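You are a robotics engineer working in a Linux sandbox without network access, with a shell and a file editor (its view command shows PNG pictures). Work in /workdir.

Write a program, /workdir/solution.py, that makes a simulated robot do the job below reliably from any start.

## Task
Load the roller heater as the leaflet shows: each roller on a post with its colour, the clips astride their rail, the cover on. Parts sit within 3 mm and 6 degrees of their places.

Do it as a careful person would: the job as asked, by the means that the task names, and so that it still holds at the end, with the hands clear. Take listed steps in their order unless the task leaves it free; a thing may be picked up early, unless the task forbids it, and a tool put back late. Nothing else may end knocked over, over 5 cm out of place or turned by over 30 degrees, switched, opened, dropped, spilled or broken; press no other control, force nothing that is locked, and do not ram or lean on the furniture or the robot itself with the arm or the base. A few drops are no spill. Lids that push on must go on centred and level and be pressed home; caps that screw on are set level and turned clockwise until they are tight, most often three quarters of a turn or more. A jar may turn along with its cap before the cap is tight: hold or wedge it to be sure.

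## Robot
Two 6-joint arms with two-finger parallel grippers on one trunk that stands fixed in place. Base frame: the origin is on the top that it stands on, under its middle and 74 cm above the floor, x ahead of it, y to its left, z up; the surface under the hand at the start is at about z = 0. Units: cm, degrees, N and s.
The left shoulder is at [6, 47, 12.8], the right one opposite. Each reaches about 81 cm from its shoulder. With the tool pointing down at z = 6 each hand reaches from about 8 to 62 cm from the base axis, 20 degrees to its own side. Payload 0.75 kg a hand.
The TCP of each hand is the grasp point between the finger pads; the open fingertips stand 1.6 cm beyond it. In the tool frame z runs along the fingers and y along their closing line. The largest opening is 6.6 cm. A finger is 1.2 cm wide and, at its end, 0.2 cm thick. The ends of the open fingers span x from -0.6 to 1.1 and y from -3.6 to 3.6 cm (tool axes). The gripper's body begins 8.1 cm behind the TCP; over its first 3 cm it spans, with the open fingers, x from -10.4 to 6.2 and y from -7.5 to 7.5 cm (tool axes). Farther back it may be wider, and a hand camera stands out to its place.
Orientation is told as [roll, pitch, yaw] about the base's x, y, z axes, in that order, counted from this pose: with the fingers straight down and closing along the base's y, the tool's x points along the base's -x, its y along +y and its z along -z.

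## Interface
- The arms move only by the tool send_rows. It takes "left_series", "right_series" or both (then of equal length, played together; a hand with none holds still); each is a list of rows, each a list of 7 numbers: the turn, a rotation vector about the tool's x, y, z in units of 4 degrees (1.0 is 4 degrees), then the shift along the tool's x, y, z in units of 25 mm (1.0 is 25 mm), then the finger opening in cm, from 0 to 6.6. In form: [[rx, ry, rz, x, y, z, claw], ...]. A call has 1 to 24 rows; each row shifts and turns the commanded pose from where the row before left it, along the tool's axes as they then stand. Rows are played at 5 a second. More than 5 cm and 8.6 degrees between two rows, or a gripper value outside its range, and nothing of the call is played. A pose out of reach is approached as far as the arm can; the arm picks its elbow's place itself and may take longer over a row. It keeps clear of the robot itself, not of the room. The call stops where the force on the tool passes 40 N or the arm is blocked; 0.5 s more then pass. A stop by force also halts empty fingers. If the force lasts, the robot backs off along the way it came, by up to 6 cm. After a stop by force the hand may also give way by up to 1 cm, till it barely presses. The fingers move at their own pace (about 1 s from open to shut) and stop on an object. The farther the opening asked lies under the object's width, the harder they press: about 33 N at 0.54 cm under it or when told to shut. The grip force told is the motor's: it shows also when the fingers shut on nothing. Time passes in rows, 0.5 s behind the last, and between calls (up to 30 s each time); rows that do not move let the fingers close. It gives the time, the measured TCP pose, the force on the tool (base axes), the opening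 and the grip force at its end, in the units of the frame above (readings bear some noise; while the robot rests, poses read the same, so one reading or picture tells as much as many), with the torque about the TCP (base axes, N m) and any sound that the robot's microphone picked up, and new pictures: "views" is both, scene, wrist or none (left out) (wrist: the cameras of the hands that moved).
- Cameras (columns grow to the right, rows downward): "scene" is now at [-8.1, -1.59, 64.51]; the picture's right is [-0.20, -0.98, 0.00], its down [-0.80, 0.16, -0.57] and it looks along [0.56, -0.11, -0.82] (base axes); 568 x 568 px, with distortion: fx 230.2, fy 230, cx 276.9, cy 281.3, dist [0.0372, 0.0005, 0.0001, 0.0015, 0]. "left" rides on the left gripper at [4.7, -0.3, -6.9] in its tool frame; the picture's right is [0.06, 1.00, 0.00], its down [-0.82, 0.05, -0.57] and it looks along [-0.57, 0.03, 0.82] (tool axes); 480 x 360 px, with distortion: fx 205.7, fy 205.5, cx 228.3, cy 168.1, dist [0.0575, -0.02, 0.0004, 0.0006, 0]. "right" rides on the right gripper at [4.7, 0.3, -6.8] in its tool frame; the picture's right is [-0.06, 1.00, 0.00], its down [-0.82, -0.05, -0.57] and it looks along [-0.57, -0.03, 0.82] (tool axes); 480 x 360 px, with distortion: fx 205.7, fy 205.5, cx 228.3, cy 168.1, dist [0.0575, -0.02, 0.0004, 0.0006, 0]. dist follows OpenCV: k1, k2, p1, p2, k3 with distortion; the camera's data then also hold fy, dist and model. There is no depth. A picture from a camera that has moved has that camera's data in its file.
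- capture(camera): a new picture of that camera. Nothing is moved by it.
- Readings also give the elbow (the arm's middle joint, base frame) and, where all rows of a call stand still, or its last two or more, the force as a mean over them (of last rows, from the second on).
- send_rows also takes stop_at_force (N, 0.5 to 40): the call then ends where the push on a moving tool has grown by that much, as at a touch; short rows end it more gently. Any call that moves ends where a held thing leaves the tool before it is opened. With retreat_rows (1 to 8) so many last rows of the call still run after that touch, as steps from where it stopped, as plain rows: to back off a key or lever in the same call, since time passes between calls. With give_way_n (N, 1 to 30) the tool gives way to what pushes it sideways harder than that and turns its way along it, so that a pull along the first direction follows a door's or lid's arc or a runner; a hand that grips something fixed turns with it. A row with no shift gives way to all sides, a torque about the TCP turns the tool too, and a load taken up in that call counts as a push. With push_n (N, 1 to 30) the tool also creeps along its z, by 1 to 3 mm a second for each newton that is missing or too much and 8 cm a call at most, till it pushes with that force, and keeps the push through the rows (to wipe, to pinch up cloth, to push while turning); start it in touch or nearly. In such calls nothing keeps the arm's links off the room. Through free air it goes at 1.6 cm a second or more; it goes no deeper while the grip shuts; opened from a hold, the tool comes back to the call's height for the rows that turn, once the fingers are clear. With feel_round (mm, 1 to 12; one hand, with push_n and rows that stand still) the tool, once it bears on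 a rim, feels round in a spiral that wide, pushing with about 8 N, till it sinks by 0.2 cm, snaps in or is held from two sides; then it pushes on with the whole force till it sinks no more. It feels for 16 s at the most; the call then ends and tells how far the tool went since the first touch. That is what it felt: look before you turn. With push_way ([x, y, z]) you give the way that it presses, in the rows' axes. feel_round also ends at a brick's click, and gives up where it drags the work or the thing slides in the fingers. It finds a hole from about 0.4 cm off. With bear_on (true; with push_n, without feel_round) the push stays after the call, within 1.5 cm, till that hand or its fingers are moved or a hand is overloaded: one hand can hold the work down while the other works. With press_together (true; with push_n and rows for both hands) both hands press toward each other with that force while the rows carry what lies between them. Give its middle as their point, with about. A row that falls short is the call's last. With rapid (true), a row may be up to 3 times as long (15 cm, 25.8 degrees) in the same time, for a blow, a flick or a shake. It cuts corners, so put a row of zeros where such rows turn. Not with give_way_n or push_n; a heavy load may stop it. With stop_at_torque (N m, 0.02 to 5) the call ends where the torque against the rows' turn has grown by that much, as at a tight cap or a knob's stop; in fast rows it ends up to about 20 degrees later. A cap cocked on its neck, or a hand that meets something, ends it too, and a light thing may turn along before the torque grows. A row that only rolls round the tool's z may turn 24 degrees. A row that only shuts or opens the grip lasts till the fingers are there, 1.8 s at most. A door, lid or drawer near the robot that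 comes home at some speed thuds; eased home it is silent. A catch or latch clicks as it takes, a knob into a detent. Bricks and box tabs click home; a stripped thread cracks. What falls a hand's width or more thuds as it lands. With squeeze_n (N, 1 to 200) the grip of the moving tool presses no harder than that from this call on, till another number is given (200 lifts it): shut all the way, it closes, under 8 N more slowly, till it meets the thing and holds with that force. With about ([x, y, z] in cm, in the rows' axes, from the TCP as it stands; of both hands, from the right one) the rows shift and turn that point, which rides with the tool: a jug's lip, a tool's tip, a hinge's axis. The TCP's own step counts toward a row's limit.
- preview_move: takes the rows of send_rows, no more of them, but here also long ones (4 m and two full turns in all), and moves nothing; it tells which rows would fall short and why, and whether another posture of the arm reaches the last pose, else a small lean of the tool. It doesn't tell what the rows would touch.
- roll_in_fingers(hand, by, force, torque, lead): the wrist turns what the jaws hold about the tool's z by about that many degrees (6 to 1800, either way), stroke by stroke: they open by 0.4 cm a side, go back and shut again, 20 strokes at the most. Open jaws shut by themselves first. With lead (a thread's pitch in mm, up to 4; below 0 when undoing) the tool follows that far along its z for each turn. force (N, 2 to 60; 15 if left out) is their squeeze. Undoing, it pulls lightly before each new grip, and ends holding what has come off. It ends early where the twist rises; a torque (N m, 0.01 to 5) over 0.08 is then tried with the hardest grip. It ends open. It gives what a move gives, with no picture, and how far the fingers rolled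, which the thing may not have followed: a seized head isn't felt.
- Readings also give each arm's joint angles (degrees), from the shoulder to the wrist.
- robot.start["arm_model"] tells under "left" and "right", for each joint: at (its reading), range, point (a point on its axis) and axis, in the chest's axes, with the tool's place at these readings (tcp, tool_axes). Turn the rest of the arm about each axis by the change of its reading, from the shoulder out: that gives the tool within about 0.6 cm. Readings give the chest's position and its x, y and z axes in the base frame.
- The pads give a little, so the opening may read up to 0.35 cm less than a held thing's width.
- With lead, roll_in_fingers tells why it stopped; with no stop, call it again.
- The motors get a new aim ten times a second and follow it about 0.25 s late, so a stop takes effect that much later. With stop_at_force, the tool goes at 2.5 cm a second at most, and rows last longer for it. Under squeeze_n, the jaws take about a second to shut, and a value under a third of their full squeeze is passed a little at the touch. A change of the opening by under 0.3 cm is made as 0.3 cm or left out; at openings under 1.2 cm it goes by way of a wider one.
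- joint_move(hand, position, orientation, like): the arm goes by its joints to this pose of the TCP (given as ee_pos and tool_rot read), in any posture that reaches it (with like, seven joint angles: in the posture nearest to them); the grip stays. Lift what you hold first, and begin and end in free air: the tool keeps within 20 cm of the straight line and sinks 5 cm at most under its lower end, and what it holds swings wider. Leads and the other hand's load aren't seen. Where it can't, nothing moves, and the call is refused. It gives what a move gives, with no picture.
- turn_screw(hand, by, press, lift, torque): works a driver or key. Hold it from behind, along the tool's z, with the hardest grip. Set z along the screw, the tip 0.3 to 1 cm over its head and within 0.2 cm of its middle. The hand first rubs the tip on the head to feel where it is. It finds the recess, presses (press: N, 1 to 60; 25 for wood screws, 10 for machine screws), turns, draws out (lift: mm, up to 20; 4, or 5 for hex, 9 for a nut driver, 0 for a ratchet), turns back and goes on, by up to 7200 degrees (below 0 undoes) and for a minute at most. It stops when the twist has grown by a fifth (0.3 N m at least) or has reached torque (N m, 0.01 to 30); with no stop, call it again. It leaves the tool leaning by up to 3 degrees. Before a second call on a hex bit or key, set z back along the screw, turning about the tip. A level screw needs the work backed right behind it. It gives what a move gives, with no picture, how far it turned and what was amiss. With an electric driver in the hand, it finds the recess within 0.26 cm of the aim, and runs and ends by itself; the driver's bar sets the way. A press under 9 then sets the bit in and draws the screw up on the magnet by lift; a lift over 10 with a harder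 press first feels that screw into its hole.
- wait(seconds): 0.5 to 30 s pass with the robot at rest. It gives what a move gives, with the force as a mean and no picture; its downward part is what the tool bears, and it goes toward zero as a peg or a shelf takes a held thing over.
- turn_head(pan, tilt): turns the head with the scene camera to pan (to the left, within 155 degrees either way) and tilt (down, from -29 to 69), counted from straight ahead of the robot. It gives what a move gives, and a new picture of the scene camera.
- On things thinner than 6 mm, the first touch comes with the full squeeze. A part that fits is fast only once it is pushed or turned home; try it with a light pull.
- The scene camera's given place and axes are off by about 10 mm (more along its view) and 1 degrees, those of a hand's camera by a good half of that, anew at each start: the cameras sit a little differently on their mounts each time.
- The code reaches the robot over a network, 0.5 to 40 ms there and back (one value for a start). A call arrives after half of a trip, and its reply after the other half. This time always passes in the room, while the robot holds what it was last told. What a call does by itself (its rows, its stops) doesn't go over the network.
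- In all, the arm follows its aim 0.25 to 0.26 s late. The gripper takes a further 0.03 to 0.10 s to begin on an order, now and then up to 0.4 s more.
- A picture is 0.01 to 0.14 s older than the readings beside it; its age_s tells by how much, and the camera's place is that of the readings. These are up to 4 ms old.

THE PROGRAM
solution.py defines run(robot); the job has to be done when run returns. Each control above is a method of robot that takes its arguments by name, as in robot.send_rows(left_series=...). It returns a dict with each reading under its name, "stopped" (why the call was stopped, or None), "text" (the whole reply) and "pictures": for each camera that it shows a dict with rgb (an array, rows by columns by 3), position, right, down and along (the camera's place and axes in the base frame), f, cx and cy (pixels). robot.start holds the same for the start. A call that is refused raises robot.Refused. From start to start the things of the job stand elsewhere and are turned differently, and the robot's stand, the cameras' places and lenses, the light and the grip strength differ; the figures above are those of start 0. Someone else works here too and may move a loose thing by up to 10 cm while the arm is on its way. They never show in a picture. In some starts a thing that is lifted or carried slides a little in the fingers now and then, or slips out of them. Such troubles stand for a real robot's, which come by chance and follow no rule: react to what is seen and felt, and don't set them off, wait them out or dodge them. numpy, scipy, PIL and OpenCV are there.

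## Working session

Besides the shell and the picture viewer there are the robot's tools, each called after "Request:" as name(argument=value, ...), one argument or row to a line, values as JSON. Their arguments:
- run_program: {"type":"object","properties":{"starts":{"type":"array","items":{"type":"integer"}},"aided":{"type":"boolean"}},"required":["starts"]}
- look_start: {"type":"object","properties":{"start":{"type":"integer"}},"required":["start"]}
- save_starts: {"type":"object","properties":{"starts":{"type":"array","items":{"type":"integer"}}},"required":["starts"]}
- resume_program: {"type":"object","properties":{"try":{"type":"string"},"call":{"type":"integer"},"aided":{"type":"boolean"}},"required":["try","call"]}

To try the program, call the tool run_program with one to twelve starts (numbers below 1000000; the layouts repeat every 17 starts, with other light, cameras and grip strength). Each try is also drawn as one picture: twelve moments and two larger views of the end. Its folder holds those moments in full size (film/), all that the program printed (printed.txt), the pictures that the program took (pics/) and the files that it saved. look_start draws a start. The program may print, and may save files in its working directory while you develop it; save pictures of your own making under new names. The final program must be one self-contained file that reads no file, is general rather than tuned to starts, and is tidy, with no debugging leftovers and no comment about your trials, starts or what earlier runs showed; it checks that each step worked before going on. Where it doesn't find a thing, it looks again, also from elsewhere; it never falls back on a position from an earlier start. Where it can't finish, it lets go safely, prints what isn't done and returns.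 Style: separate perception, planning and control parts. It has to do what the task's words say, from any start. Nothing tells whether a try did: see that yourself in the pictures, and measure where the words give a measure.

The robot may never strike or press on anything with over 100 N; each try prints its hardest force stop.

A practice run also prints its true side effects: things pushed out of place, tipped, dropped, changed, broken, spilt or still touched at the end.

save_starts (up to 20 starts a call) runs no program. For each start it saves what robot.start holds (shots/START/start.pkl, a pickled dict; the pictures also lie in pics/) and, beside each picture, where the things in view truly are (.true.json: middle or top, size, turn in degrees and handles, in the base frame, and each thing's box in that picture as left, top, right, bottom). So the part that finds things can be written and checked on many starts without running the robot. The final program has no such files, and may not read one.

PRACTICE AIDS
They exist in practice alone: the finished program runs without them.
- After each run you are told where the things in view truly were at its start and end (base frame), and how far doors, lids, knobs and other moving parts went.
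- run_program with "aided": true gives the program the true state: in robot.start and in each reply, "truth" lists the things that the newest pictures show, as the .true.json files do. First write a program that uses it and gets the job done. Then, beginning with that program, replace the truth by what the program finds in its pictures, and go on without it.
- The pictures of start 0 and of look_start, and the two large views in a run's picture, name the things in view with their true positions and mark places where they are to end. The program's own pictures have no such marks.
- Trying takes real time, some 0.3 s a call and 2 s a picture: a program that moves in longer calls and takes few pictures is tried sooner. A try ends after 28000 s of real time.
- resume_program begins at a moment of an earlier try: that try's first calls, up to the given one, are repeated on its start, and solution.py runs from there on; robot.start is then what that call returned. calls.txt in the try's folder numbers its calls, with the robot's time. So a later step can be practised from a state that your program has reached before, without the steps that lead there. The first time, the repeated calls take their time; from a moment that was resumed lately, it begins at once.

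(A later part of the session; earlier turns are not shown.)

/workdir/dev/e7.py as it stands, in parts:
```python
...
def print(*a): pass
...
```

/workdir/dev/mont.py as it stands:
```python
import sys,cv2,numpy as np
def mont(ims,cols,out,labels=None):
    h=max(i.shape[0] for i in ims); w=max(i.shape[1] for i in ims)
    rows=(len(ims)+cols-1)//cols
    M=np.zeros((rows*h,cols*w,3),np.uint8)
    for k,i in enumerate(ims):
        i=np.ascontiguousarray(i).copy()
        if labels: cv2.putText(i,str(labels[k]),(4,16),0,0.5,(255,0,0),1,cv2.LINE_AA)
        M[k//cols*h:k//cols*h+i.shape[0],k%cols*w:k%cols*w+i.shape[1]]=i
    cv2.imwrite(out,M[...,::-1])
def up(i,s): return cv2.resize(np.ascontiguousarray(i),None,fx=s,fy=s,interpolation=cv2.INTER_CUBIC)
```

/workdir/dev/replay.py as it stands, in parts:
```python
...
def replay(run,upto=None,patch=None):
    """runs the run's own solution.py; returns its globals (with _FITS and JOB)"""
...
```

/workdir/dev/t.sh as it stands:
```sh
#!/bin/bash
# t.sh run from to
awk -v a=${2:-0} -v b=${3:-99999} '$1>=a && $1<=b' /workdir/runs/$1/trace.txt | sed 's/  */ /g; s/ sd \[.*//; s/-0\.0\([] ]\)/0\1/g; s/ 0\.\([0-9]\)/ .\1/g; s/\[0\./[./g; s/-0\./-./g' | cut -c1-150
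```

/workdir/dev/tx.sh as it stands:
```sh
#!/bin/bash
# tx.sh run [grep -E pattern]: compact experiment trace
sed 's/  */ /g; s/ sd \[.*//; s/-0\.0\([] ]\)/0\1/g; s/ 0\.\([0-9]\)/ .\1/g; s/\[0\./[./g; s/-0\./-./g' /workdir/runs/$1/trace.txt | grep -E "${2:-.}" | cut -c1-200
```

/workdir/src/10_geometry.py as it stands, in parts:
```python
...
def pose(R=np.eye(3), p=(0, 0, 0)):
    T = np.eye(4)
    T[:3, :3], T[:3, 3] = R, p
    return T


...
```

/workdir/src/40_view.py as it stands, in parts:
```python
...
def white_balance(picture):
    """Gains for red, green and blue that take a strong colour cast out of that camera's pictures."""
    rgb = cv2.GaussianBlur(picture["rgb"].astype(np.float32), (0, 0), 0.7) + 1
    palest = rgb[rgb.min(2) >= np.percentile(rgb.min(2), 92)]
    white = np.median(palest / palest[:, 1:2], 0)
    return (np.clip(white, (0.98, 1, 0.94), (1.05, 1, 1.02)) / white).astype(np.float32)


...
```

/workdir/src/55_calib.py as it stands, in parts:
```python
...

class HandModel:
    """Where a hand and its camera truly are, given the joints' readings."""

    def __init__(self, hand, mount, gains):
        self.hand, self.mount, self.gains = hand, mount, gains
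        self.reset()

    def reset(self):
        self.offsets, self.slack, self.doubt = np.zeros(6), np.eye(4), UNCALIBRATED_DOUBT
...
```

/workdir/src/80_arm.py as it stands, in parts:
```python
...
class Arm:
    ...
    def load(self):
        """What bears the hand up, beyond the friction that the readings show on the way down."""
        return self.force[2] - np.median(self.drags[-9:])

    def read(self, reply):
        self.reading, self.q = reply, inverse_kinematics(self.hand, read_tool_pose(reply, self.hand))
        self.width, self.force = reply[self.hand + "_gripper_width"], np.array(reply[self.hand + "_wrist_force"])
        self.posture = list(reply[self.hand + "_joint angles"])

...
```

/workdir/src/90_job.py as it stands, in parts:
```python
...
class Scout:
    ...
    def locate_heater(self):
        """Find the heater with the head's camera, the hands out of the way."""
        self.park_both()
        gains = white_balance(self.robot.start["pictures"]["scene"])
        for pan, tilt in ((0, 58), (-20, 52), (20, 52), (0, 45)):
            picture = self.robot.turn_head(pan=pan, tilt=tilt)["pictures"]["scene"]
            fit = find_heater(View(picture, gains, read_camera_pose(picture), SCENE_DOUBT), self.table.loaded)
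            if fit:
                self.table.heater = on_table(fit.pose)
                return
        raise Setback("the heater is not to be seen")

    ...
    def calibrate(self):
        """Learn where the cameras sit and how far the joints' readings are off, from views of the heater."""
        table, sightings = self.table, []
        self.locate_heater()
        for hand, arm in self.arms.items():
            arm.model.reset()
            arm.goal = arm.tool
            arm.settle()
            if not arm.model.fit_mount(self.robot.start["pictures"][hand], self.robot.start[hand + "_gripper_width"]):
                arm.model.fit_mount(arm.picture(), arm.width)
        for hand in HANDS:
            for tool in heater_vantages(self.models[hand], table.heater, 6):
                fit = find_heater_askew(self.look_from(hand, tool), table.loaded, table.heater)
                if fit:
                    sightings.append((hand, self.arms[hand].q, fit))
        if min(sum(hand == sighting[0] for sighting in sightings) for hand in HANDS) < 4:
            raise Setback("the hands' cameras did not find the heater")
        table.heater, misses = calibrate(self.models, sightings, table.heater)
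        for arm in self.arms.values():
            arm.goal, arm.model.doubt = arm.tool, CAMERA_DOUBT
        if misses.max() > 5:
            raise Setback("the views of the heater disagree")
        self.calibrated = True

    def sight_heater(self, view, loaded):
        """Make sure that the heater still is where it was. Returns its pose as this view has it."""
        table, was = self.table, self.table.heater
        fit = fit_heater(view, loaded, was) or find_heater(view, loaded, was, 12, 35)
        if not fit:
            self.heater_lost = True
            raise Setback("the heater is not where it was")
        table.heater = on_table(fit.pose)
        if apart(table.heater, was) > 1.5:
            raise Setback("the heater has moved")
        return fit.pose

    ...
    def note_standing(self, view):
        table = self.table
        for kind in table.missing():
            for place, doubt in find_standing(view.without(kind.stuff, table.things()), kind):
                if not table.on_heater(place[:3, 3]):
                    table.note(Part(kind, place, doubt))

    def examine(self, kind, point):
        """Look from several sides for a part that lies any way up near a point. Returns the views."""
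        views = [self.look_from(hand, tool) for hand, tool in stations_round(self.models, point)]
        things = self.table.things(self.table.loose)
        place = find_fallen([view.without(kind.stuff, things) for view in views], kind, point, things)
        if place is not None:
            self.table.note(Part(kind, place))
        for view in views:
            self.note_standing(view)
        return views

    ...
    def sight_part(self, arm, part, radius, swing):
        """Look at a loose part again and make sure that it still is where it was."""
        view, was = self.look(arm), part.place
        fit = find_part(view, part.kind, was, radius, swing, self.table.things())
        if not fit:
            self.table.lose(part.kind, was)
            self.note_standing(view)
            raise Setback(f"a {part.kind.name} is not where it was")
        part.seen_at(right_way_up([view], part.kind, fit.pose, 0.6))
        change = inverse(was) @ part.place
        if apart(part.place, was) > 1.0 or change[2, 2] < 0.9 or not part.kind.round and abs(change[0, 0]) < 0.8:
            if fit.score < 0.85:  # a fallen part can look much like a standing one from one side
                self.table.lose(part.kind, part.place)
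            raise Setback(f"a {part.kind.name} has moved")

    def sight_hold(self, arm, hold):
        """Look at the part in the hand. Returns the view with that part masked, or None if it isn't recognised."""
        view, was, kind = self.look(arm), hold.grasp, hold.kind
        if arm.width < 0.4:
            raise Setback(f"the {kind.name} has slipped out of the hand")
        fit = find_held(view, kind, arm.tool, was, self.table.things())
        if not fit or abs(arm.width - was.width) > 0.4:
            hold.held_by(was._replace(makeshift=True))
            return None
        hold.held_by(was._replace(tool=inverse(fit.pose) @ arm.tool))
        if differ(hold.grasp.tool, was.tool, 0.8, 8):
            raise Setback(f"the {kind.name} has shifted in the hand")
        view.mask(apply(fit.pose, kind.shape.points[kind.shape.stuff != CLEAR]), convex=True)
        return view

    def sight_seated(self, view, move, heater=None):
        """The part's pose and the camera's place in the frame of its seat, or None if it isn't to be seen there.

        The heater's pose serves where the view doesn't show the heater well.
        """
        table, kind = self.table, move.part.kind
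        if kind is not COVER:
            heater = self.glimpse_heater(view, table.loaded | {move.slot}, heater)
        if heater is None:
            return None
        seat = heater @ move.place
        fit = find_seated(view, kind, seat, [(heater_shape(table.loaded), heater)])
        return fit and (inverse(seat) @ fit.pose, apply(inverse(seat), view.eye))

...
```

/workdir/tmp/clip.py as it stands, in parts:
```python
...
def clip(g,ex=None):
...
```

```bash
cd /workdir && dev/tx.sh 062_start175 'heater' | head -70; cat dev/raw.py; ls runs/062_start175 runs/062_start175/pics | head -20
```

```text
 3 find heater 406/507 s0.00 at [30.40 -.28 -1.68] yaw 142.2 tilt .9 d
 7 find heater 248/309 s0.00 at [29.49 -.69 .26] yaw 140.6 tilt 2.9 d [2.6 -1.3 -1.6][.47 .88 .26]
 9 find heater 385/487 s0.00 at [29.52 -.09 -.77] yaw 140.7 tilt 3.9 d [2.2 -3.2 -1.4][.81 .39 -.77]
 11 find heater 351/415 s0.00 at [29.19 .11 -1.46] yaw 141.1 tilt 3.2 d [1.2 -2.9 -1.1][1.20 .43 -1.46]
 13 find heater 397/444 s0.00 at [29.79 -.47 -.05] yaw 141.6 tilt 2.2 d [1.8 -1.3 -.6][.37 .52 -.05]
 15 find heater 365/454 s0.00 at [29.62 -1.55 1.26] yaw 140.9 tilt 2.5 d [2.4 .5 -1.3][-.16 1.48 1.26]
 17 find heater 335/415 s0.00 at [29.85 -1.07 1.26] yaw 140.7 tilt 3.3 d [3.2 .9 -1.5][-.05 .96 1.26]
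 20 find heater 349/392 s0.00 at [28.90 .76 .56] yaw 142.1 tilt 5.4 d [-.7 -5.3 -.2][1.82 .10 .56]
 22 find heater 307/355 s0.00 at [29.46 1.37 2.10] yaw 143.0 tilt 5.5 d [-2.7 -4.8 .7][1.76 -.73 2.10]
 24 find heater 266/292 s0.00 at [30.56 1.92 2.80] yaw 141.4 tilt 5.1 d [-3.5 -3.7 -1.0][1.22 -1.84 2.80]
 26 find heater 483/531 s0.00 at [27.81 -.42 -1.31] yaw 141.9 tilt 4.6 d [2.2 -4.0 -.3][1.96 1.70 -1.31]
 28 find heater 256/273 s0.00 at [28.84 .99 .66] yaw 143.6 tilt 5.1 d [-1.6 -4.9 1.3][2.01 -.05 .66]
 30 find heater 214/238 s0.00 at [28.79 -.08 -1.06] yaw 142.9 tilt 4.9 d [1.6 -4.7 .8][1.39 .82 -1.06]
 88 fit heater 123/152 s0.00 at [30.12 -.60 -.06] yaw 141.4 tilt .1 d [-.1 .0 -.1][.08 -.01 -.06]
 93 fit heater 121/163 s0.00 at [30.11 -.61 -.06] yaw 141.3 tilt .1 d [.0 .1 0][.01 .02 -.06]
 109 fit heater 129/161 s0.00 at [30.12 -.61 -.05] yaw 141.3 tilt .1 d [0 .1 .0][-.01 -.01 -.05]
 125 fit heater 27/29 s0.00 at [30.07 -.51 .00] yaw 141.5 tilt .1 d [0 -.1 .1][.10 -.05 .00]
 128 fit heater 37/45 s0.00 at [30.04 -.58 -.10] yaw 141.4 tilt .1 d [.0 -.1 -.1][-.03 .07 -.10]
 147 fit heater 36/40 s0.00 at [30.09 -.55 -.12] yaw 141.3 tilt .1 d [0 -.1 -.1][-.02 -.05 -.12]
 163 fit heater 60/94 s0.00 at [30.04 -.57 -.06] yaw 141.6 tilt .3 d [.3 .2 .2][.01 -.01 -.06]
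 168 fit heater NONE
 168 find heater NONE
 168 SETBACK the heater is not where it was
 168 PRINT the heater is not where it was
 174 find heater 381/475 s0.00 at [30.42 -.27 -1.71] yaw 142.3 tilt .9 d
 176 find heater 327/373 s0.00 at [30.11 -.70 .01] yaw 141.6 tilt .1 d [-.1 0 -.6][-.01 .53 .01]
 180 fit heater NONE
 180 find heater NONE
 180 SETBACK the heater is not where it was
 180 PRINT the heater is not where it was
 185 find heater 382/475 s0.00 at [30.43 -.27 -1.71] yaw 142.2 tilt .9 d
 187 find heater 316/371 s0.00 at [30.08 -.68 .02] yaw 141.7 tilt .1 d [-.1 -.1 -.6][.02 .54 .02]
 191 fit heater 56/89 s0.00 at [30.08 -.57 -.07] yaw 141.7 tilt .2 d [.2 .1 .0][.07 -.09 -.07]
 196 fit heater NONE
 196 find heater NONE
 196 SETBACK the heater is not where it was
 196 PRINT the heater is not where it was
 202 find heater 381/475 s0.00 at [30.42 -.27 -1.71] yaw 142.3 tilt .9 d
 204 find heater 317/373 s0.00 at [30.09 -.68 .01] yaw 141.7 tilt .1 d [-.1 .0 -.6][.01 .53 .01]
 208 fit heater 37/47 s0.00 at [30.05 -.56 -.04] yaw 141.7 tilt .1 d [0 -.1 .1][.11 -.07 -.04]
 213 fit heater 45/58 s0.00 at [30.06 -.58 -.02] yaw 141.7 tilt .1 d [.0 .1 0][-.02 .01 -.02]
 233 fit heater 45/55 s0.00 at [30.07 -.51 -.02] yaw 141.5 tilt .1 d [.1 .0 -.2][.04 -.06 -.02]
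 249 fit heater 195/232 s0.00 at [30.13 -.56 .04] yaw 141.4 tilt .2 d [.0 .2 -.3][-.04 -.07 .04]
 254 fit heater 213/237 s0.00 at [30.10 -.60 .00] yaw 141.4 tilt .1 d [.0 .0 .0][-.01 .05 .00]
 268 fit heater 252/296 s0.00 at [30.11 -.57 -.04] yaw 141.3 tilt .1 d [-.1 0 -.1][.02 -.02 -.04]
 285 fit heater 41/49 s0.00 at [30.13 -.42 -.02] yaw 141.5 tilt .1 d [0 -.1 .0][.09 -.15 -.02]
 290 fit heater 55/73 s0.00 at [30.10 -.56 -.14] yaw 141.3 tilt .2 d [.2 -.1 -.2][-.06 .13 -.14]
 308 fit heater 57/57 s0.00 at [30.09 -.60 -.16] yaw 141.4 tilt .1 d [.1 0 .1][-.01 .03 -.16]
 325 fit heater 97/128 s0.00 at [30.17 -.58 -.14] yaw 141.4 tilt .1 d [.0 .1 .1][-.07 -.03 -.14]
 330 fit heater 122/145 s0.00 at [30.14 -.60 -.12] yaw 141.4 tilt .1 d [.0 .1 0][.01 .02 -.12]
 345 fit heater 117/127 s0.00 at [30.12 -.61 -.13] yaw 141.3 tilt .1 d [.1 .1 -.1][.01 .03 -.13]
 347 fit heater 157/175 s0.00 at [30.19 -.61 -.14] yaw 141.4 tilt .1 d [.0 .1 .0][-.05 -.02 -.14]
 363 fit heater 51/63 s0.00 at [30.10 -.53 -.14] yaw 141.3 tilt .2 d [.1 -.1 -.1][.07 -.03 -.14]
 368 fit heater 51/59 s0.00 at [30.15 -.57 -.14] yaw 141.2 tilt .1 d [.0 -.1 0][-.06 .00 -.14]
 382 fit heater 82/82 s0.00 at [30.14 -.62 -.14] yaw 141.3 tilt .1 d [.1 0 .1][-.02 .05 -.14]
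 399 fit heater 226/244 s0.00 at [30.18 -.60 -.05] yaw 141.5 tilt .2 d [-.1 .1 .3][-.05 .00 -.05]
 403 fit heater 214/224 s0.00 at [30.16 -.61 -.04] yaw 141.5 tilt .2 d [-.1 .2 -.1][.01 .03 -.04]
 418 fit heater 206/228 s0.00 at [30.16 -.63 -.04] yaw 141.5 tilt .1 d [0 .1 .0][-.01 .01 -.04]
 434 fit heater 65/68 s0.00 at [30.18 -.56 -.13] yaw 141.4 tilt .1 d [0 -.1 -.1][.02 -.06 -.13]
 439 fit heater 67/70 s0.00 at [30.12 -.58 -.13] yaw 141.3 tilt .1 d [.0 -.1 -.1][.03 .06 -.13]
 453 fit heater 115/115 s0.00 at [30.15 -.60 -.13] yaw 141.2 tilt .1 d [.0 0 -.1][-.04 -.01 -.13]
 470 fit heater 143/166 s0.00 at [30.15 -.61 -.03] yaw 141.3 tilt .2 d [0 -.2 .0][-.04 -.00 -.03]
 475 fit heater 165/186 s0.00 at [30.10 -.64 -.04] yaw 141.3 tilt .1 d [0 -.1 0][.01 .05 -.04]
 491 fit heater 162/180 s0.00 at [30.17 -.65 -.01] yaw 141.3 tilt .0 d [.0 0 0][-.06 -.03 -.01]
 548 fit heater 169/177 s0.00 at [30.13 -.70 .08] yaw 141.5 tilt .3 d [.3 .1 .2][-.06 .03 .08]
 553 fit heater 105/135 s0.00 at [30.04 -.71 -.02] yaw 141.4 tilt .2 d [.1 -.1 -.1][.06 .06 -.02]
 589 fit heater 180/200 s0.00 at [30.10 -.66 .06] yaw 141.4 tilt .2 d [.2 .0 0][-.02 -.07 .06]
 591 fit heater 109/127 s0.00 at [30.15 -.66 .18] yaw 141.6 tilt .1 d [0 .1 .3][-.06 -.10 .18]
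 673 fit heater 175/185 s0.00 at [30.10 -.67 .06] yaw 141.4 tilt .2 d [.2 .0 0][-.03 -.06 .06]
 678 fit heater 124/134 s0.00 at [30.07 -.66 .02] yaw 141.3 tilt .1 d [.1 0 -.1][.03 .01 .02]
"""raw.py run scale call...: the raw pictures of these calls, turned upright; optional crop via env CROP=x0,y0,x1,y1"""
import sys,os; sys.path.insert(0,'/workdir/dev')
import replay, numpy as np, cv2
from mont import mont
run=sys.argv[1]; s=float(sys.argv[2]); ks=list(map(int,sys.argv[3:])); st,C=replay.calls(run); ims=[]
for k in ks:
    for c,p in replay.withpics(run,k,C[k-1][2])['pictures'].items():
        im=p['rgb'] if c=='scene' else p['rgb'][::-1,::-1]
        if os.environ.get('CROP'): a=list(map(int,os.environ['CROP'].split(','))); im=im[a[1]:a[3],a[0]:a[2]]
        ims.append(cv2.resize((255*(im/255)**.8).astype(np.uint8),None,fx=s,fy=s,interpolation=cv2.INTER_CUBIC))
mont(ims,max(1,min(len(ims),1950//ims[0].shape[1])),'/workdir/tmp/a.png',ks)
runs/062_start175:
calls.pkl
calls.txt
film
film.png
pics
printed.txt
solution.py
trace.txt

runs/062_start175/pics:
000_left.json
000_left.png
000_right.json
000_right.png
000_scene.json
000_scene.png
004_scene.json
004_scene.png
009_left.json
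```

```bash
cd /workdir && python3 dev/raw.py 062_start175 1.3 128 163 168 180 196 213; cat dev/grab.py dev/load.py; dev/t.sh 062_start175 158 215 | grep -v " go "
```

```text
"""grab.py run upto name: pickle the arguments of every call of a finder up to that call"""
import sys,pickle; sys.path.insert(0,'/workdir/dev')
import replay
run,upto,name=sys.argv[1],int(sys.argv[2]),sys.argv[3]
def patch(G):
    shapes={}
    hs=G['heater_shape']
    def hs2(loaded=frozenset()):
        s=hs(loaded); shapes[id(s)]=(s,loaded); return s
    G['heater_shape']=hs2
    def conv(x):
        if isinstance(x,G['View']): return ('View',{k:v for k,v in vars(x).items() if k!='maps'})
        if isinstance(x,G['Kind']): return ('Kind',G['KINDS'].index(x))
        if isinstance(x,G['Shape']):
            for i,k in enumerate(G['KINDS']):
                if k.shape is x: return ('KShape',i)
            return ('Heater',shapes[id(x)][1])
        return [conv(y) for y in x] if isinstance(x,(list,tuple)) else x
    def before(*a):
        k=len(G['_CALLS']); pickle.dump(conv(a),open(f'/workdir/tmp/args_{run}_{k}.pkl','wb')); print('saved',k,flush=True)
    G['_wrap'](G,name,before=before)
replay.replay(run,upto,patch)
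"""exec all source parts into one namespace"""
import glob, pickle, json, time, sys, numpy as np
for _f in sorted(glob.glob('/workdir/src/*.py')): exec(compile(open(_f).read(),_f,'exec'),globals())
from mont import *
np.set_printoptions(precision=3,suppress=True,linewidth=200)
def log(run): return pickle.load(open(f'/workdir/runs/{run}/log.pkl','rb'))
def shot(s): return pickle.load(open(f'/workdir/shots/{s}/start.pkl','rb'))
def truth(s): return json.load(open(f'/workdir/shots/{s}/pics/000_scene.true.json'))['things']
def drawfit(fits,s=2,flip=True,gamma=.75,blind=True):
    fits=fits if isinstance(fits,(list,tuple)) else [fits]
    v=fits[0].view if isinstance(fits[0],Fit) else fits[0]; im=255*(v.rgb/255)**gamma
    if blind: im=im*(1-.3*v.blind[...,None])+.3*v.blind[...,None]*np.array([0,0,255])
    im=cv2.resize(im.astype(np.uint8),None,fx=s,fy=s,interpolation=cv2.INTER_CUBIC)
    for f in fits:
        if not isinstance(f,Fit): continue
        i,px,o=f.visible_edges(); m=dict(zip(f.index,f.misses()[0]))
        for k,p in zip(i,px):
            c=(255,255,0) if k not in m else (0,255,0) if abs(m[k])<1 else (255,0,0)
            cv2.circle(im,tuple((((p+.5)*s-.5)*16).astype(int)),18,c,-1,cv2.LINE_AA,4)
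    return np.ascontiguousarray(im[::-1,::-1]) if flip else im
def crop(im,c,r):
    c=np.array(c).astype(int); return cv2.copyMakeBorder(im,r,r,r,r,0)[max(c[1],0):max(c[1],0)+2*r,max(c[0],0):max(c[0],0)+2*r]
def bundle(build,G,obs,fixed=(),reaches=(6,5,4,3,3,2.5,2.5,2.5),damp=30.):
    """obs: list of [view,pose,doubt,extra]; build(G,extra)->shape"""
    names=[k for k in G if k not in fixed]; T0=[o[1] for o in obs]; G0=dict(G)
    for R in reaches:
        A=np.eye(len(names))*damp;b=damp*np.array([G[k]-G0[k] for k in names]); keep=[];rs=[]; cache={}
        for o,t0 in zip(obs,T0):
            v,T,D,ex=o
            if ex not in cache: cache[ex]=[build(G,ex)]+[build({**G,k:G[k]+1e-5},ex) for k in names]
            f=Fit.__new__(Fit); f.view=v; f.shape=cache[ex][0]; f.pose=T; f.others=(); f.find_edges(R); r,J=f.misses(); Jg=[]
            for s in cache[ex][1:]: f.shape=s; Jg.append((f.misses()[0]-r)/1e-5)
            Jg=np.array(Jg).T; W=1/(1+(r/(R/4))**2)/.5**2; P=np.linalg.inv(D)
            Hi=np.linalg.inv(J.T@(J*W[:,None])+P); gp=J.T@(W*r)+P@to_twist(inverse(t0)@T); Xm=J.T@(Jg*W[:,None])
            A+=Jg.T@(Jg*W[:,None])-Xm.T@Hi@Xm; b+=Jg.T@(W*r)-Xm.T@Hi@gp; keep.append((Hi,Xm,gp)); rs.append(np.median(np.abs(r)))
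        d=-np.linalg.solve(A,b)
        for k,e in zip(names,d): G[k]+=e
        for o,(Hi,Xm,gp) in zip(obs,keep): o[1]=o[1]@from_twist(-Hi@(gp+Xm@d))
    print('res',np.array(rs).round(2)); print({k:round(float(x),3) for k,x in G.items()}); print('sd',dict(zip(names,np.sqrt(np.diag(np.linalg.inv(A))).round(3).tolist())))
    return G
def darkblind(v,thr=60):
    m=(cv2.GaussianBlur(v.rgb.max(2),(0,0),1)<thr).astype(np.uint8); m=cv2.morphologyEx(m,cv2.MORPH_OPEN,np.ones((7,7)))
    n,l,st,_=cv2.connectedComponentsWithStats(m); m=np.isin(l,[k for k in range(1,n) if st[k,4]>6000])
    v.blind[cv2.dilate(m.astype(np.uint8),np.ones((7,7)))>0]=1; return v
def rawview(r,h,d=(3,.8)): p=r['pictures'][h]; return View(p,white_balance(p),read_camera_pose(p),spread(*d))
def zoom(f,size=300,pad=.75):
    im=drawfit(f,4,flip=False); px=(f.view.project(apply(f.pose,f.shape.points))+.5)*4; c=(px.min(0)+px.max(0))/2; r=int(min(700,np.ptp(px,axis=0).max()*pad))
    return np.ascontiguousarray(cv2.resize(crop(im,np.clip(c,0,[im.shape[1]-1,im.shape[0]-1]),r),(size,size),interpolation=cv2.INTER_AREA)[::-1,::-1])
def args(run,k):
    def back(x):
        if isinstance(x,tuple):
            if x[0]=='View': v=View.__new__(View); v.__dict__.update(x[1]); v.maps={}; return v
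            return KINDS[x[1]] if x[0]=='Kind' else KINDS[x[1]].shape if x[0]=='KShape' else heater_shape(x[1])
        return [back(y) for y in x] if isinstance(x,list) else x
    return back(pickle.load(open(f'/workdir/tmp/args_{run}_{k}.pkl','rb')))
 160 fingers .0 -> 3.59
 161 PLAN ('left', 'large purple roller', 'held', 'grasp', 0, 'pitch 16', 'slot', 1, '[-5.2 3.5 5.0]', 'tilt 0', 'cost 1.5')
 161 SEAT
 163 held large purple roller 62/81 s0.92 at [31.93 -6.44 13.80] yaw -58.7 tilt .5 d [-.3 .1 0][-.06 -.02 -.00]
 163 fit heater 60/94 s0.00 at [30.04 -.57 -.06] yaw 141.6 tilt .3 d [.3 .2 .2][.01 -.01 -.06]
 168 held large purple roller 54/72 s0.91 at [31.97 -6.53 10.56] yaw -58.2 tilt .2 d [.0 -.1 0][.01 .00 -.00]
 168 fit heater NONE
 168 find heater NONE
 168 SETBACK the heater is not where it was
 168 PRINT the heater is not where it was
 168 RECOVER
 169 fingers .0 -> 3.59
 171 LOCATE_HEATER
 171 PARK
 174 find heater 381/475 s0.00 at [30.42 -.27 -1.71] yaw 142.3 tilt .9 d
 176 find heater 327/373 s0.00 at [30.11 -.70 .01] yaw 141.6 tilt .1 d [-.1 0 -.6][-.01 .53 .01]
 176 PLAN ('left', 'large purple roller', 'held', 'grasp', 0, 'pitch 16', 'slot', 1, '[-5.2 3.5 5.0]', 'tilt 0', 'cost 3.7')
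 176 PARK
 177 SEAT
 180 held large purple roller 61/78 s0.93 at [32.09 -6.66 13.68] yaw -28.4 tilt 2.7 d [0 .2 .0][-.02 -.00 .00]
 180 fit heater NONE
 180 find heater NONE
 180 SETBACK the heater is not where it was
 180 PRINT the heater is not where it was
 180 RECOVER
 181 fingers .0 -> 3.59
 182 LOCATE_HEATER
 182 PARK
 185 find heater 382/475 s0.00 at [30.43 -.27 -1.71] yaw 142.2 tilt .9 d
 187 find heater 316/371 s0.00 at [30.08 -.68 .02] yaw 141.7 tilt .1 d [-.1 -.1 -.6][.02 .54 .02]
 187 PLAN ('left', 'large purple roller', 'held', 'grasp', 0, 'pitch 16', 'slot', 1, '[-5.2 3.5 5.0]', 'tilt 0', 'cost 4.1')
 187 PARK
 188 SEAT
 191 held large purple roller 61/79 s0.94 at [31.94 -6.67 13.80] yaw -58.3 tilt .4 d [0 -.1 0][.00 .00 .00]
 191 fit heater 56/89 s0.00 at [30.08 -.57 -.07] yaw 141.7 tilt .2 d [.2 .1 .0][.07 -.09 -.07]
 196 held large purple roller 59/82 s0.92 at [32.07 -6.48 10.75] yaw -58.1 tilt .2 d [.4 .1 .0][-.01 .04 .00]
 196 fit heater NONE
 196 find heater NONE
 196 SETBACK the heater is not where it was
 196 PRINT the heater is not where it was
 196 RECOVER
 197 fingers .0 -> 3.59
 199 LOCATE_HEATER
 199 PARK
 202 find heater 381/475 s0.00 at [30.42 -.27 -1.71] yaw 142.3 tilt .9 d
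 204 find heater 317/373 s0.00 at [30.09 -.68 .01] yaw 141.7 tilt .1 d [-.1 .0 -.6][.01 .53 .01]
 204 PLAN ('left', 'large purple roller', 'held', 'grasp', 0, 'pitch 16', 'slot', 1, '[-5.2 3.5 5.0]', 'tilt 0', 'cost 4.6')
 204 PARK
 205 SEAT
 208 held large purple roller 67/78 s0.96 at [32.06 -6.79 13.82] yaw -88.4 tilt 1.2 d [.1 .1 0][-.01 .01 -.00]
 208 fit heater 37/47 s0.00 at [30.05 -.56 -.04] yaw 141.7 tilt .1 d [0 -.1 .1][.11 -.07 -.04]
 213 held large purple roller 57/75 s0.91 at [31.89 -6.44 10.72] yaw -88.1 tilt .7 d [-.5 -.2 0][.03 -.05 -.01]
 213 fit heater 45/58 s0.00 at [30.06 -.58 -.02] yaw 141.7 tilt .1 d [.0 .1 0][-.02 .01 -.02]
```

View /workdir/tmp/a.png

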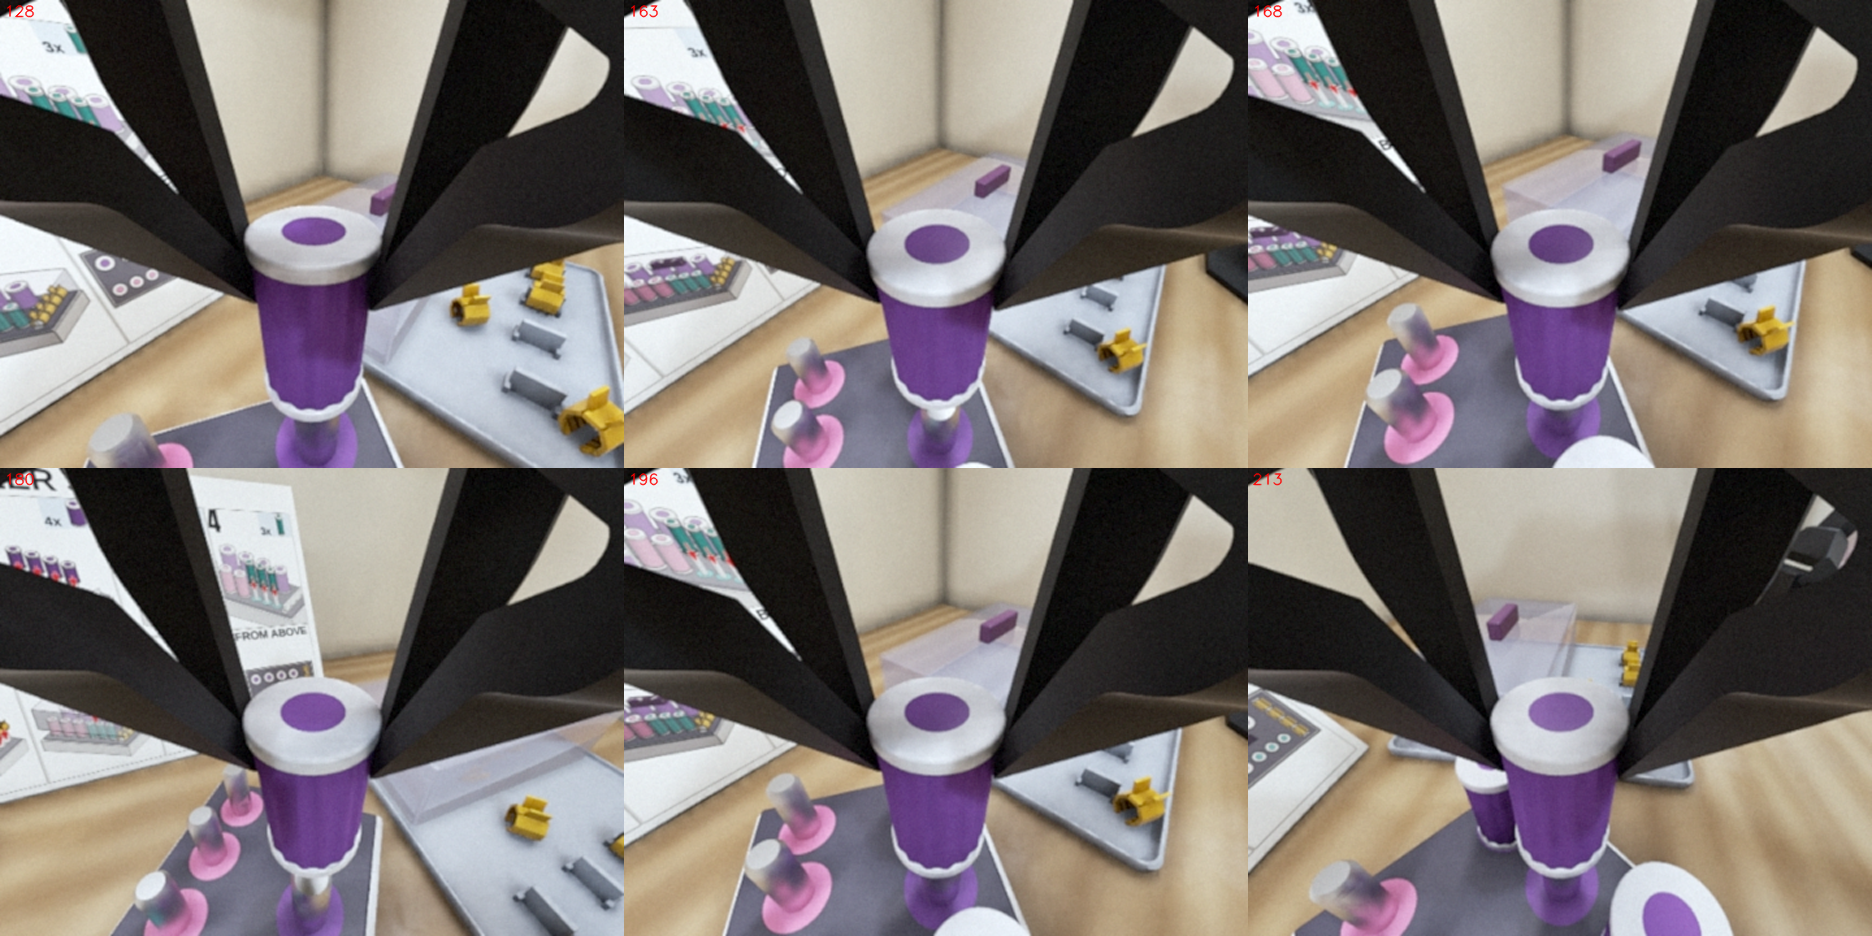

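```bash
cd /workdir && cat dev/replay.py | head -60; cat > tmp/hue2.py <<'EOF'
"""hue histogram of saturated pixels between 255 and 375, over all wrist pictures of a run, after balancing"""
import sys,glob,os; sys.path.insert(0,'/workdir/dev')
exec(open('/workdir/dev/load.py').read())
for run in sys.argv[1:]:
    for c in ('left','right'):
        fs=sorted(glob.glob(f'/workdir/runs/{run}/pics/*_{c}.png'))
        g=white_balance({'rgb':cv2.imread(fs[0])[...,::-1]}); H=np.zeros(30)
        for f in fs[:60]:
            rgb=cv2.GaussianBlur((cv2.imread(f)[...,::-1].astype(np.float32)*g).clip(0,255*g.min()),(0,0),.7)
            h=cv2.cvtColor(rgb,cv2.COLOR_RGB2HSV).reshape(-1,3); h=h[(h[:,1]>.28)&(h[:,2]>60)]; x=h[:,0]+360*(h[:,0]<100)
            H+=np.histogram(x,np.arange(252,373,4))[0]
        print(run[4:],c[0],g.round(2),' '.join('%2d'%round(100*v/H.sum()) if v/H.sum()>.005 else ' .' for v in H))
print(' '*28,' '.join('%2d'%(v%100) for v in np.arange(254,373,4)))
EOF
python3 tmp/hue2.py $(ls runs | grep -E '^(062|058)')
```

```text
"""replay a run offline: R=Replay(run); R.go() runs the current sources against the logged replies"""
import pickle,glob,numpy as np,cv2,os
class End(BaseException): pass
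def calls(run):
    start,C=pickle.load(open(f'/workdir/runs/{run}/calls.pkl','rb')); return start,C
import functools
@functools.lru_cache(None)
def numbers(run):
    have=sorted({int(os.path.basename(f).split('_')[0]) for f in glob.glob(f'/workdir/runs/{run}/pics/*.png')})
    ks=[k+1 for k,(n,kw,r) in enumerate(calls(run)[1]) if not isinstance(r,str) and r['pictures']]
    return dict(zip(ks[::-1],have[::-1]))
def withpics(run,k,rep):
    k=numbers(run).get(k,0)
    if not k and not glob.glob(f'/workdir/runs/{run}/pics/000_*.png'): return rep
    rep=dict(rep); rep['pictures']={c:{**p,'rgb':np.ascontiguousarray(cv2.imread(f'/workdir/runs/{run}/pics/{k:03d}_{c}.png')[...,::-1])} for c,p in rep['pictures'].items()}; return rep
class Fake:
    class Refused(Exception): pass
    def __init__(s,run,upto=None):
        s.run=run; st,s.C=calls(run); s.start=withpics(run,0,st); s.k=0; s.upto=upto or len(s.C)
    def __getattr__(s,name):
        def call(**kw):
            if s.k>=s.upto: raise End
            n,k,rep=s.C[s.k]; s.k+=1
            if n!=name: print('diverged at',s.k); raise End
            if isinstance(rep,str): raise s.Refused(rep)
            return withpics(s.run,s.k,rep)
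        return call
def replay(run,upto=None,patch=None):
    """runs the run's own solution.py; returns its globals (with _FITS and JOB)"""
    G={'_KEEP':True}; exec(compile(open(f'/workdir/runs/{run}/solution.py').read(),'sol','exec'),G)
    G['_wrap'](G['Job'],'__init__',lambda o,s,*a: G.__setitem__('JOB',s))
    G['_VIEWS']={}
    G['_wrap'](G['Arm'],'look',lambda o,s: G['_VIEWS'].__setitem__(len(G['_CALLS']),(o,s.tool,s.width,s.hand)))
    if patch: patch(G)
    try: G['run'](Fake(run,upto))
    except End: pass
    return G
start183 l [1. 1. 1.]  .  .  .  .  .  1  7 20 14 11  4  1  1  .  .  .  .  1  1  3  8  4  6  9  5  1  1  .  1  1
start183 r [1. 1. 1.]  .  .  .  .  .  . 18 22  9  9  2  2  1  .  .  1  2  1  1  5  8  4  4  6  2  1  .  .  .  .
start188 l [0.93 1.   1.03]  .  .  .  .  .  .  .  .  5 15 13 10  5  5  3  2  1  1  1  1  1  4  4  5 12  7  3  2  1  1
start188 r [1. 1. 1.]  .  .  .  .  .  .  9 28  8  9  3  1  .  .  .  3  2  2  1  3  8  7  4  4  3  1  1  1  1  .
start189 l [1. 1. 1.]  .  .  .  .  .  .  .  .  .  .  7 11  5  7 13  9  3  1  1  1  1  1  5  3  5 14  6  3  2  3
start189 r [1. 1. 1.]  .  .  .  .  .  .  .  .  7 16  5  7  9  4  2  1  1  2  4  3  5  6  6  4  8  4  3  2  1  1
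start195 l [1. 1. 1.]  .  .  .  .  .  .  .  4 18 14 11  9  5  1  1  1  .  .  .  1  1  3  8  9  8  4  2  1  1  1
start195 r [1. 1. 1.]  .  .  .  .  .  .  .  .  .  6 15  9  4  4  2  1  1  1  1  2  3  2  7 19  9  4  3  3  2  2
start196 l [0.97 1.   1.  ]  .  .  .  .  .  .  .  .  .  .  2  8 10 13 12 10  7  4  2  1  1  3  6  3  5  7  2  1  1  1
start196 r [1. 1. 1.]  .  .  .  .  .  .  .  .  .  6 14  7  9  8  6  2  1  1  1  2  1  9  8  6  6  5  3  1  1  1
start135 l [1. 1. 1.]  .  .  .  .  .  .  .  .  1 11  8  5  7  6  3  2  1  1  1  .  1  2  6  6 12 15  6  3  2  2
start135 r [1. 1. 1.]  .  .  .  .  .  .  .  .  1 10 10  5  6  6  5  3  3  1  2  4  3  2  3  4  8 10  6  3  2  2
start175 l [1.01 1.   1.  ]  .  1  2  5 16 26  8  4  1  .  .  .  .  .  .  1  3  4  3  5  7  7  3  1  .  .  .  .  .  .
start175 r [1. 1. 1.]  .  .  .  1  5 17 13 16  7  3  3  2  2  3  3  2  1  1  4  4  5  5  2  1  .  .  .  .  .  .
start186 l [1.   1.   1.01]  .  .  .  .  .  .  .  .  .  .  7  9  7 11  8  6  4  3  1  1  1  1  2  5  8 14  6  3  2  2
start186 r [1. 1. 1.]  .  .  .  .  .  .  .  .  .  .  5 12 10  8  6  5  4  2  1  1  6  5  4  5  8  9  3  2  2  2
start188 l [0.93 1.   1.03]  .  .  .  .  .  .  .  .  3 15 13 10  5  2  1  1  1  1  .  1  1  5  9  7 12  6  3  1  1  1
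start188 r [1. 1. 1.]  .  .  .  .  .  .  4 11 17 14  5  2  1  1  1  4  4  2  1  2  5 16  6  2  2  1  .  .  .  .
start189 l [1. 1. 1.]  .  .  .  .  .  .  .  .  .  .  9 10  5  6  8  5  2  1  1  1  1  1  5  8 10 14  5  2  2  2
start189 r [1. 1. 1.]  .  .  .  .  .  .  .  .  4 12  5 10  8  4  2  1  1  2  4  3  4  5 10 13  5  3  1  1  1  1
start196 l [0.97 1.   1.  ]  .  .  .  .  .  .  .  .  .  .  3  7  8  9 11  9  7  4  2  1  1  4  9  4  6  7  3  1  1  1
start196 r [1. 1. 1.]  .  .  .  .  .  .  .  .  .  5 16 11  9  7  5  2  1  1  1  1  1  7  8  9  7  3  2  1  1  1
                             54 58 62 66 70 74 78 82 86 90 94 98  2  6 10 14 18 22 26 30 34 38 42 46 50 54 58 62 66 70
```

```bash
cd /workdir && cat > tmp/hue3.py <<'EOF'
import sys,glob,os; sys.path.insert(0,'/workdir/dev')
exec(open('/workdir/dev/load.py').read())
def white(rgb,p=92):
    rgb = cv2.GaussianBlur(rgb.astype(np.float32), (0, 0), 0.7) + 1
    palest = rgb[rgb.min(2) >= np.percentile(rgb.min(2), p)]
    return np.median(palest / palest[:, 1:2], 0), np.median(palest[:,1])
for run in sys.argv[1:]:
    for c in ('left','right'):
        fs=sorted(glob.glob(f'/workdir/runs/{run}/pics/*_{c}.png'))
        w,v=white(cv2.imread(fs[0])[...,::-1]); g=(np.array([1.02,1,.96])/w).astype(np.float32); H=np.zeros(30)
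        for f in fs[:60]:
            rgb=cv2.GaussianBlur((cv2.imread(f)[...,::-1].astype(np.float32)*g).clip(0,255*g.min()),(0,0),.7)
            h=cv2.cvtColor(rgb,cv2.COLOR_RGB2HSV).reshape(-1,3); h=h[(h[:,1]>.28)&(h[:,2]>60)]; x=h[:,0]+360*(h[:,0]<100)
            H+=np.histogram(x,np.arange(252,373,4))[0]
        print(run[9:],c[0],'%.2f %.2f %3d'%(w[0],w[2],v),' '.join('%2d'%round(100*v/H.sum()) if v/H.sum()>.005 else ' .' for v in H))
print(' '*19,' '.join('%2d'%(v%100) for v in np.arange(254,373,4)))
EOF
python3 tmp/hue3.py 058_start183 058_start195 $(ls runs | grep -E '^(062)')
```

```text
183 l 1.02 0.96 202  .  .  .  .  .  .  4 19 14 13  5  2  1  .  .  .  .  1  1  2  8  4  6  9  6  2  1  .  1  1
183 r 1.02 0.97 230  .  .  .  .  .  .  8 27 10 10  3  2  1  .  .  .  2  1  1  2  9  6  3  6  3  1  .  .  .  .
195 l 1.01 0.96 250  .  .  .  .  .  .  .  1 14 15 12 10  6  2  1  1  .  .  .  1  1  3  8 10  8  4  2  1  1  1
195 r 1.03 0.94 247  .  .  .  .  .  .  .  .  5 18 10  3  3  3  1  1  1  1  1  3  2  4 15 13  6  4  2  2  2  2
135 l 1.02 0.94 223  .  .  .  .  .  .  .  .  4 14  5  5  7  5  2  2  1  1  .  1  1  4  5  7 13 12  5  2  2  2
135 r 1.02 0.94 213  .  .  .  .  .  .  .  .  6 13  6  6  6  5  4  3  2  1  4  3  2  3  3  5  9 10  5  3  2  2
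175 l 0.97 1.01 224  .  .  .  .  1  6 20 21  7  4  1  .  .  .  .  .  1  1  1  6  6  7 10  5  1  .  .  .  .  .
175 r 1.01 0.99 242  .  .  .  .  1  7 16 12 15  6  3  2  2  2  3  3  2  1  1  4  5  6  4  2  1  .  .  .  .  .
186 l 1.02 0.93 244  .  .  .  .  .  .  .  .  .  3 12  7 10  9  6  4  3  2  1  1  1  2  4  5 12 11  5  2  2  2
186 r 1.03 0.94 247  .  .  .  .  .  .  .  .  .  3 13 10  8  7  4  4  3  1  1  5  5  4  4  6  8  8  2  2  1  1
188 l 1.13 0.91 208  .  .  .  .  .  .  .  9 17 12  9  3  2  1  1  .  .  .  1  1  6  6  5  9 10  4  1  1  1  1
188 r 1.01 0.97 236  .  .  .  .  .  .  1 10  9 21  9  3  1  1  1  2  5  3  2  1  4 14 10  3  2  1  .  .  .  .
189 l 1.05 0.94 204  .  .  .  .  .  .  .  .  1 17  7  4  6  7  4  2  1  1  1  .  1  4  6  6 13 10  4  2  2  2
189 r 1.02 0.97 219  .  .  .  .  .  .  .  .  . 14  4  9 10  5  2  1  1  2  3  4  4  5  8 15  6  3  1  1  1  1
196 l 1.09 0.94 227  .  .  .  .  .  .  .  .  1  7 10  5  8  9  8  7  4  2  1  1  5  7  4  4  7  5  2  1  1  1
196 r 1.04 0.95 226  .  .  .  .  .  .  .  .  5 19 11  9  7  5  2  1  1  1  1  1  4  6  8  9  6  2  1  1  1  1
                    54 58 62 66 70 74 78 82 86 90 94 98  2  6 10 14 18 22 26 30 34 38 42 46 50 54 58 62 66 70
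```

```bash
cd /workdir && cat > tmp/var.py <<'EOF'
"""replay a run; evaluate the finders under several colour settings"""
import sys,copy,pickle,glob; sys.path.insert(0,'/workdir/dev')
import numpy as np, cv2, replay
cv2.setNumThreads(1)
def white(rgb):
    rgb = cv2.GaussianBlur(rgb.astype(np.float32), (0, 0), 0.7) + 1
    palest = rgb[rgb.min(2) >= np.percentile(rgb.min(2), 92)]
    return np.median(palest / palest[:, 1:2], 0)
none=lambda w: np.ones(3); dead=lambda w: np.clip(w,(.98,1,.94),(1.05,1,1.02))/w; full=lambda w: np.array([1.02,1,.96])/w
V={'A old':(none,314,318),'B dead 324/324':(dead,324,324),'C dead 324/314':(dead,324,314),'D full 318/318':(full,318,318),'E full 324/314':(full,324,314)}
for run in sys.argv[1:]:
    W={c:white(cv2.imread(f'/workdir/runs/{run}/pics/000_{c}.png')[...,::-1]) for c in ('left','right')}
    rows=[]
    def patch(G):
        S={}; exec(''.join(open(f).read() for f in sorted(glob.glob('/workdir/src/*.py'))),S)
        last={}
        ov=G['HandModel'].view
        def view(s,picture,q,opening):
            v=ov(s,picture,q,opening); v.raw=(picture,s.hand); return v
        G['HandModel'].view=view
        ou=G['View'].unveil
        def unveil(s,p): ou(s,p); s.veil=p
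        G['View'].unveil=unveil
        depth=[0]
        def hook(name):
            f=G[name]
            def g(view,*a,**k):
                depth[0]+=1
                try:
                    out=f(view,*a,**k)
                    if depth[0]==1 and hasattr(view,'raw'):
                        H=dict(G['HUES']); res=[]
                        for n,(gain,p,q) in V.items():
                            v=copy.copy(view); v.maps={}
                            v.rgb=S['View'](view.raw[0],gain(W[view.raw[1]]).astype(np.float32),view.camera,view.doubt).rgb
                            if hasattr(view,'veil'): ou(v,view.veil)
                            G['HUES'][G['PURPLE']]=(258,p,.15,.4); G['HUES'][G['PINK']]=(q,370,.1,.3)
                            o=f(v,*a,**k)
                            res.append([x[0][:2,3] for x in o] if name=='find_standing' else o and (o.share,getattr(o,'score',0),o.pose[:3,3]))
                        G['HUES'].update(H)
                        rows.append((run,len(G['_CALLS']),name,'heater' if 'heater' in name else a[0].name,view.raw[1],res))
                    return out
                finally: depth[0]-=1
            G[name]=g
        for n in ('fit_heater','find_held','find_part','find_seated','find_standing'): hook(n)
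        for n in ('find_heater','find_heater_askew','find_fallen'):
            def mk(f):
                def g(*a,**k):
                    depth[0]+=1
                    try: return f(*a,**k)
                    finally: depth[0]-=1
                return g
            G[n]=mk(G[n])
    replay.replay(run,None,patch)
    pickle.dump((list(V),rows),open(f'/workdir/tmp/var_{run}.pkl','wb')); print(run,len(rows),flush=True)
EOF
mkdir -p tmp/w1 tmp/w2; export OMP_NUM_THREADS=1 OPENBLAS_NUM_THREADS=1
(cd tmp/w1; python3 ../var.py 062_start175 062_start188 062_start135 058_start183 > log 2>&1) & (cd tmp/w2; python3 ../var.py 062_start196 062_start189 062_start186 058_start195 > log 2>&1); wait; tail -n 5 tmp/w1/log tmp/w2/log | cut -c1-200
```

```text
Still running in the background as job /tmp/bash_jobs.1000/75cf76e670e8 (pid 5209).bash:  5216 Killed                     python3 ../var.py 062_start196 062_start189 062_start186 058_start195 > log 2>&1
```

```bash
cd /workdir && grep -h start tmp/w1/log tmp/w2/log | cut -c1-200; ls tmp/var_*; free -m
```

```text
062_start175 185
tmp/var_062_start175.pkl
               total        used        free      shared  buff/cache   available
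Mem:            3984         278        3788          13          83        3706
Swap:              0           0           0
```

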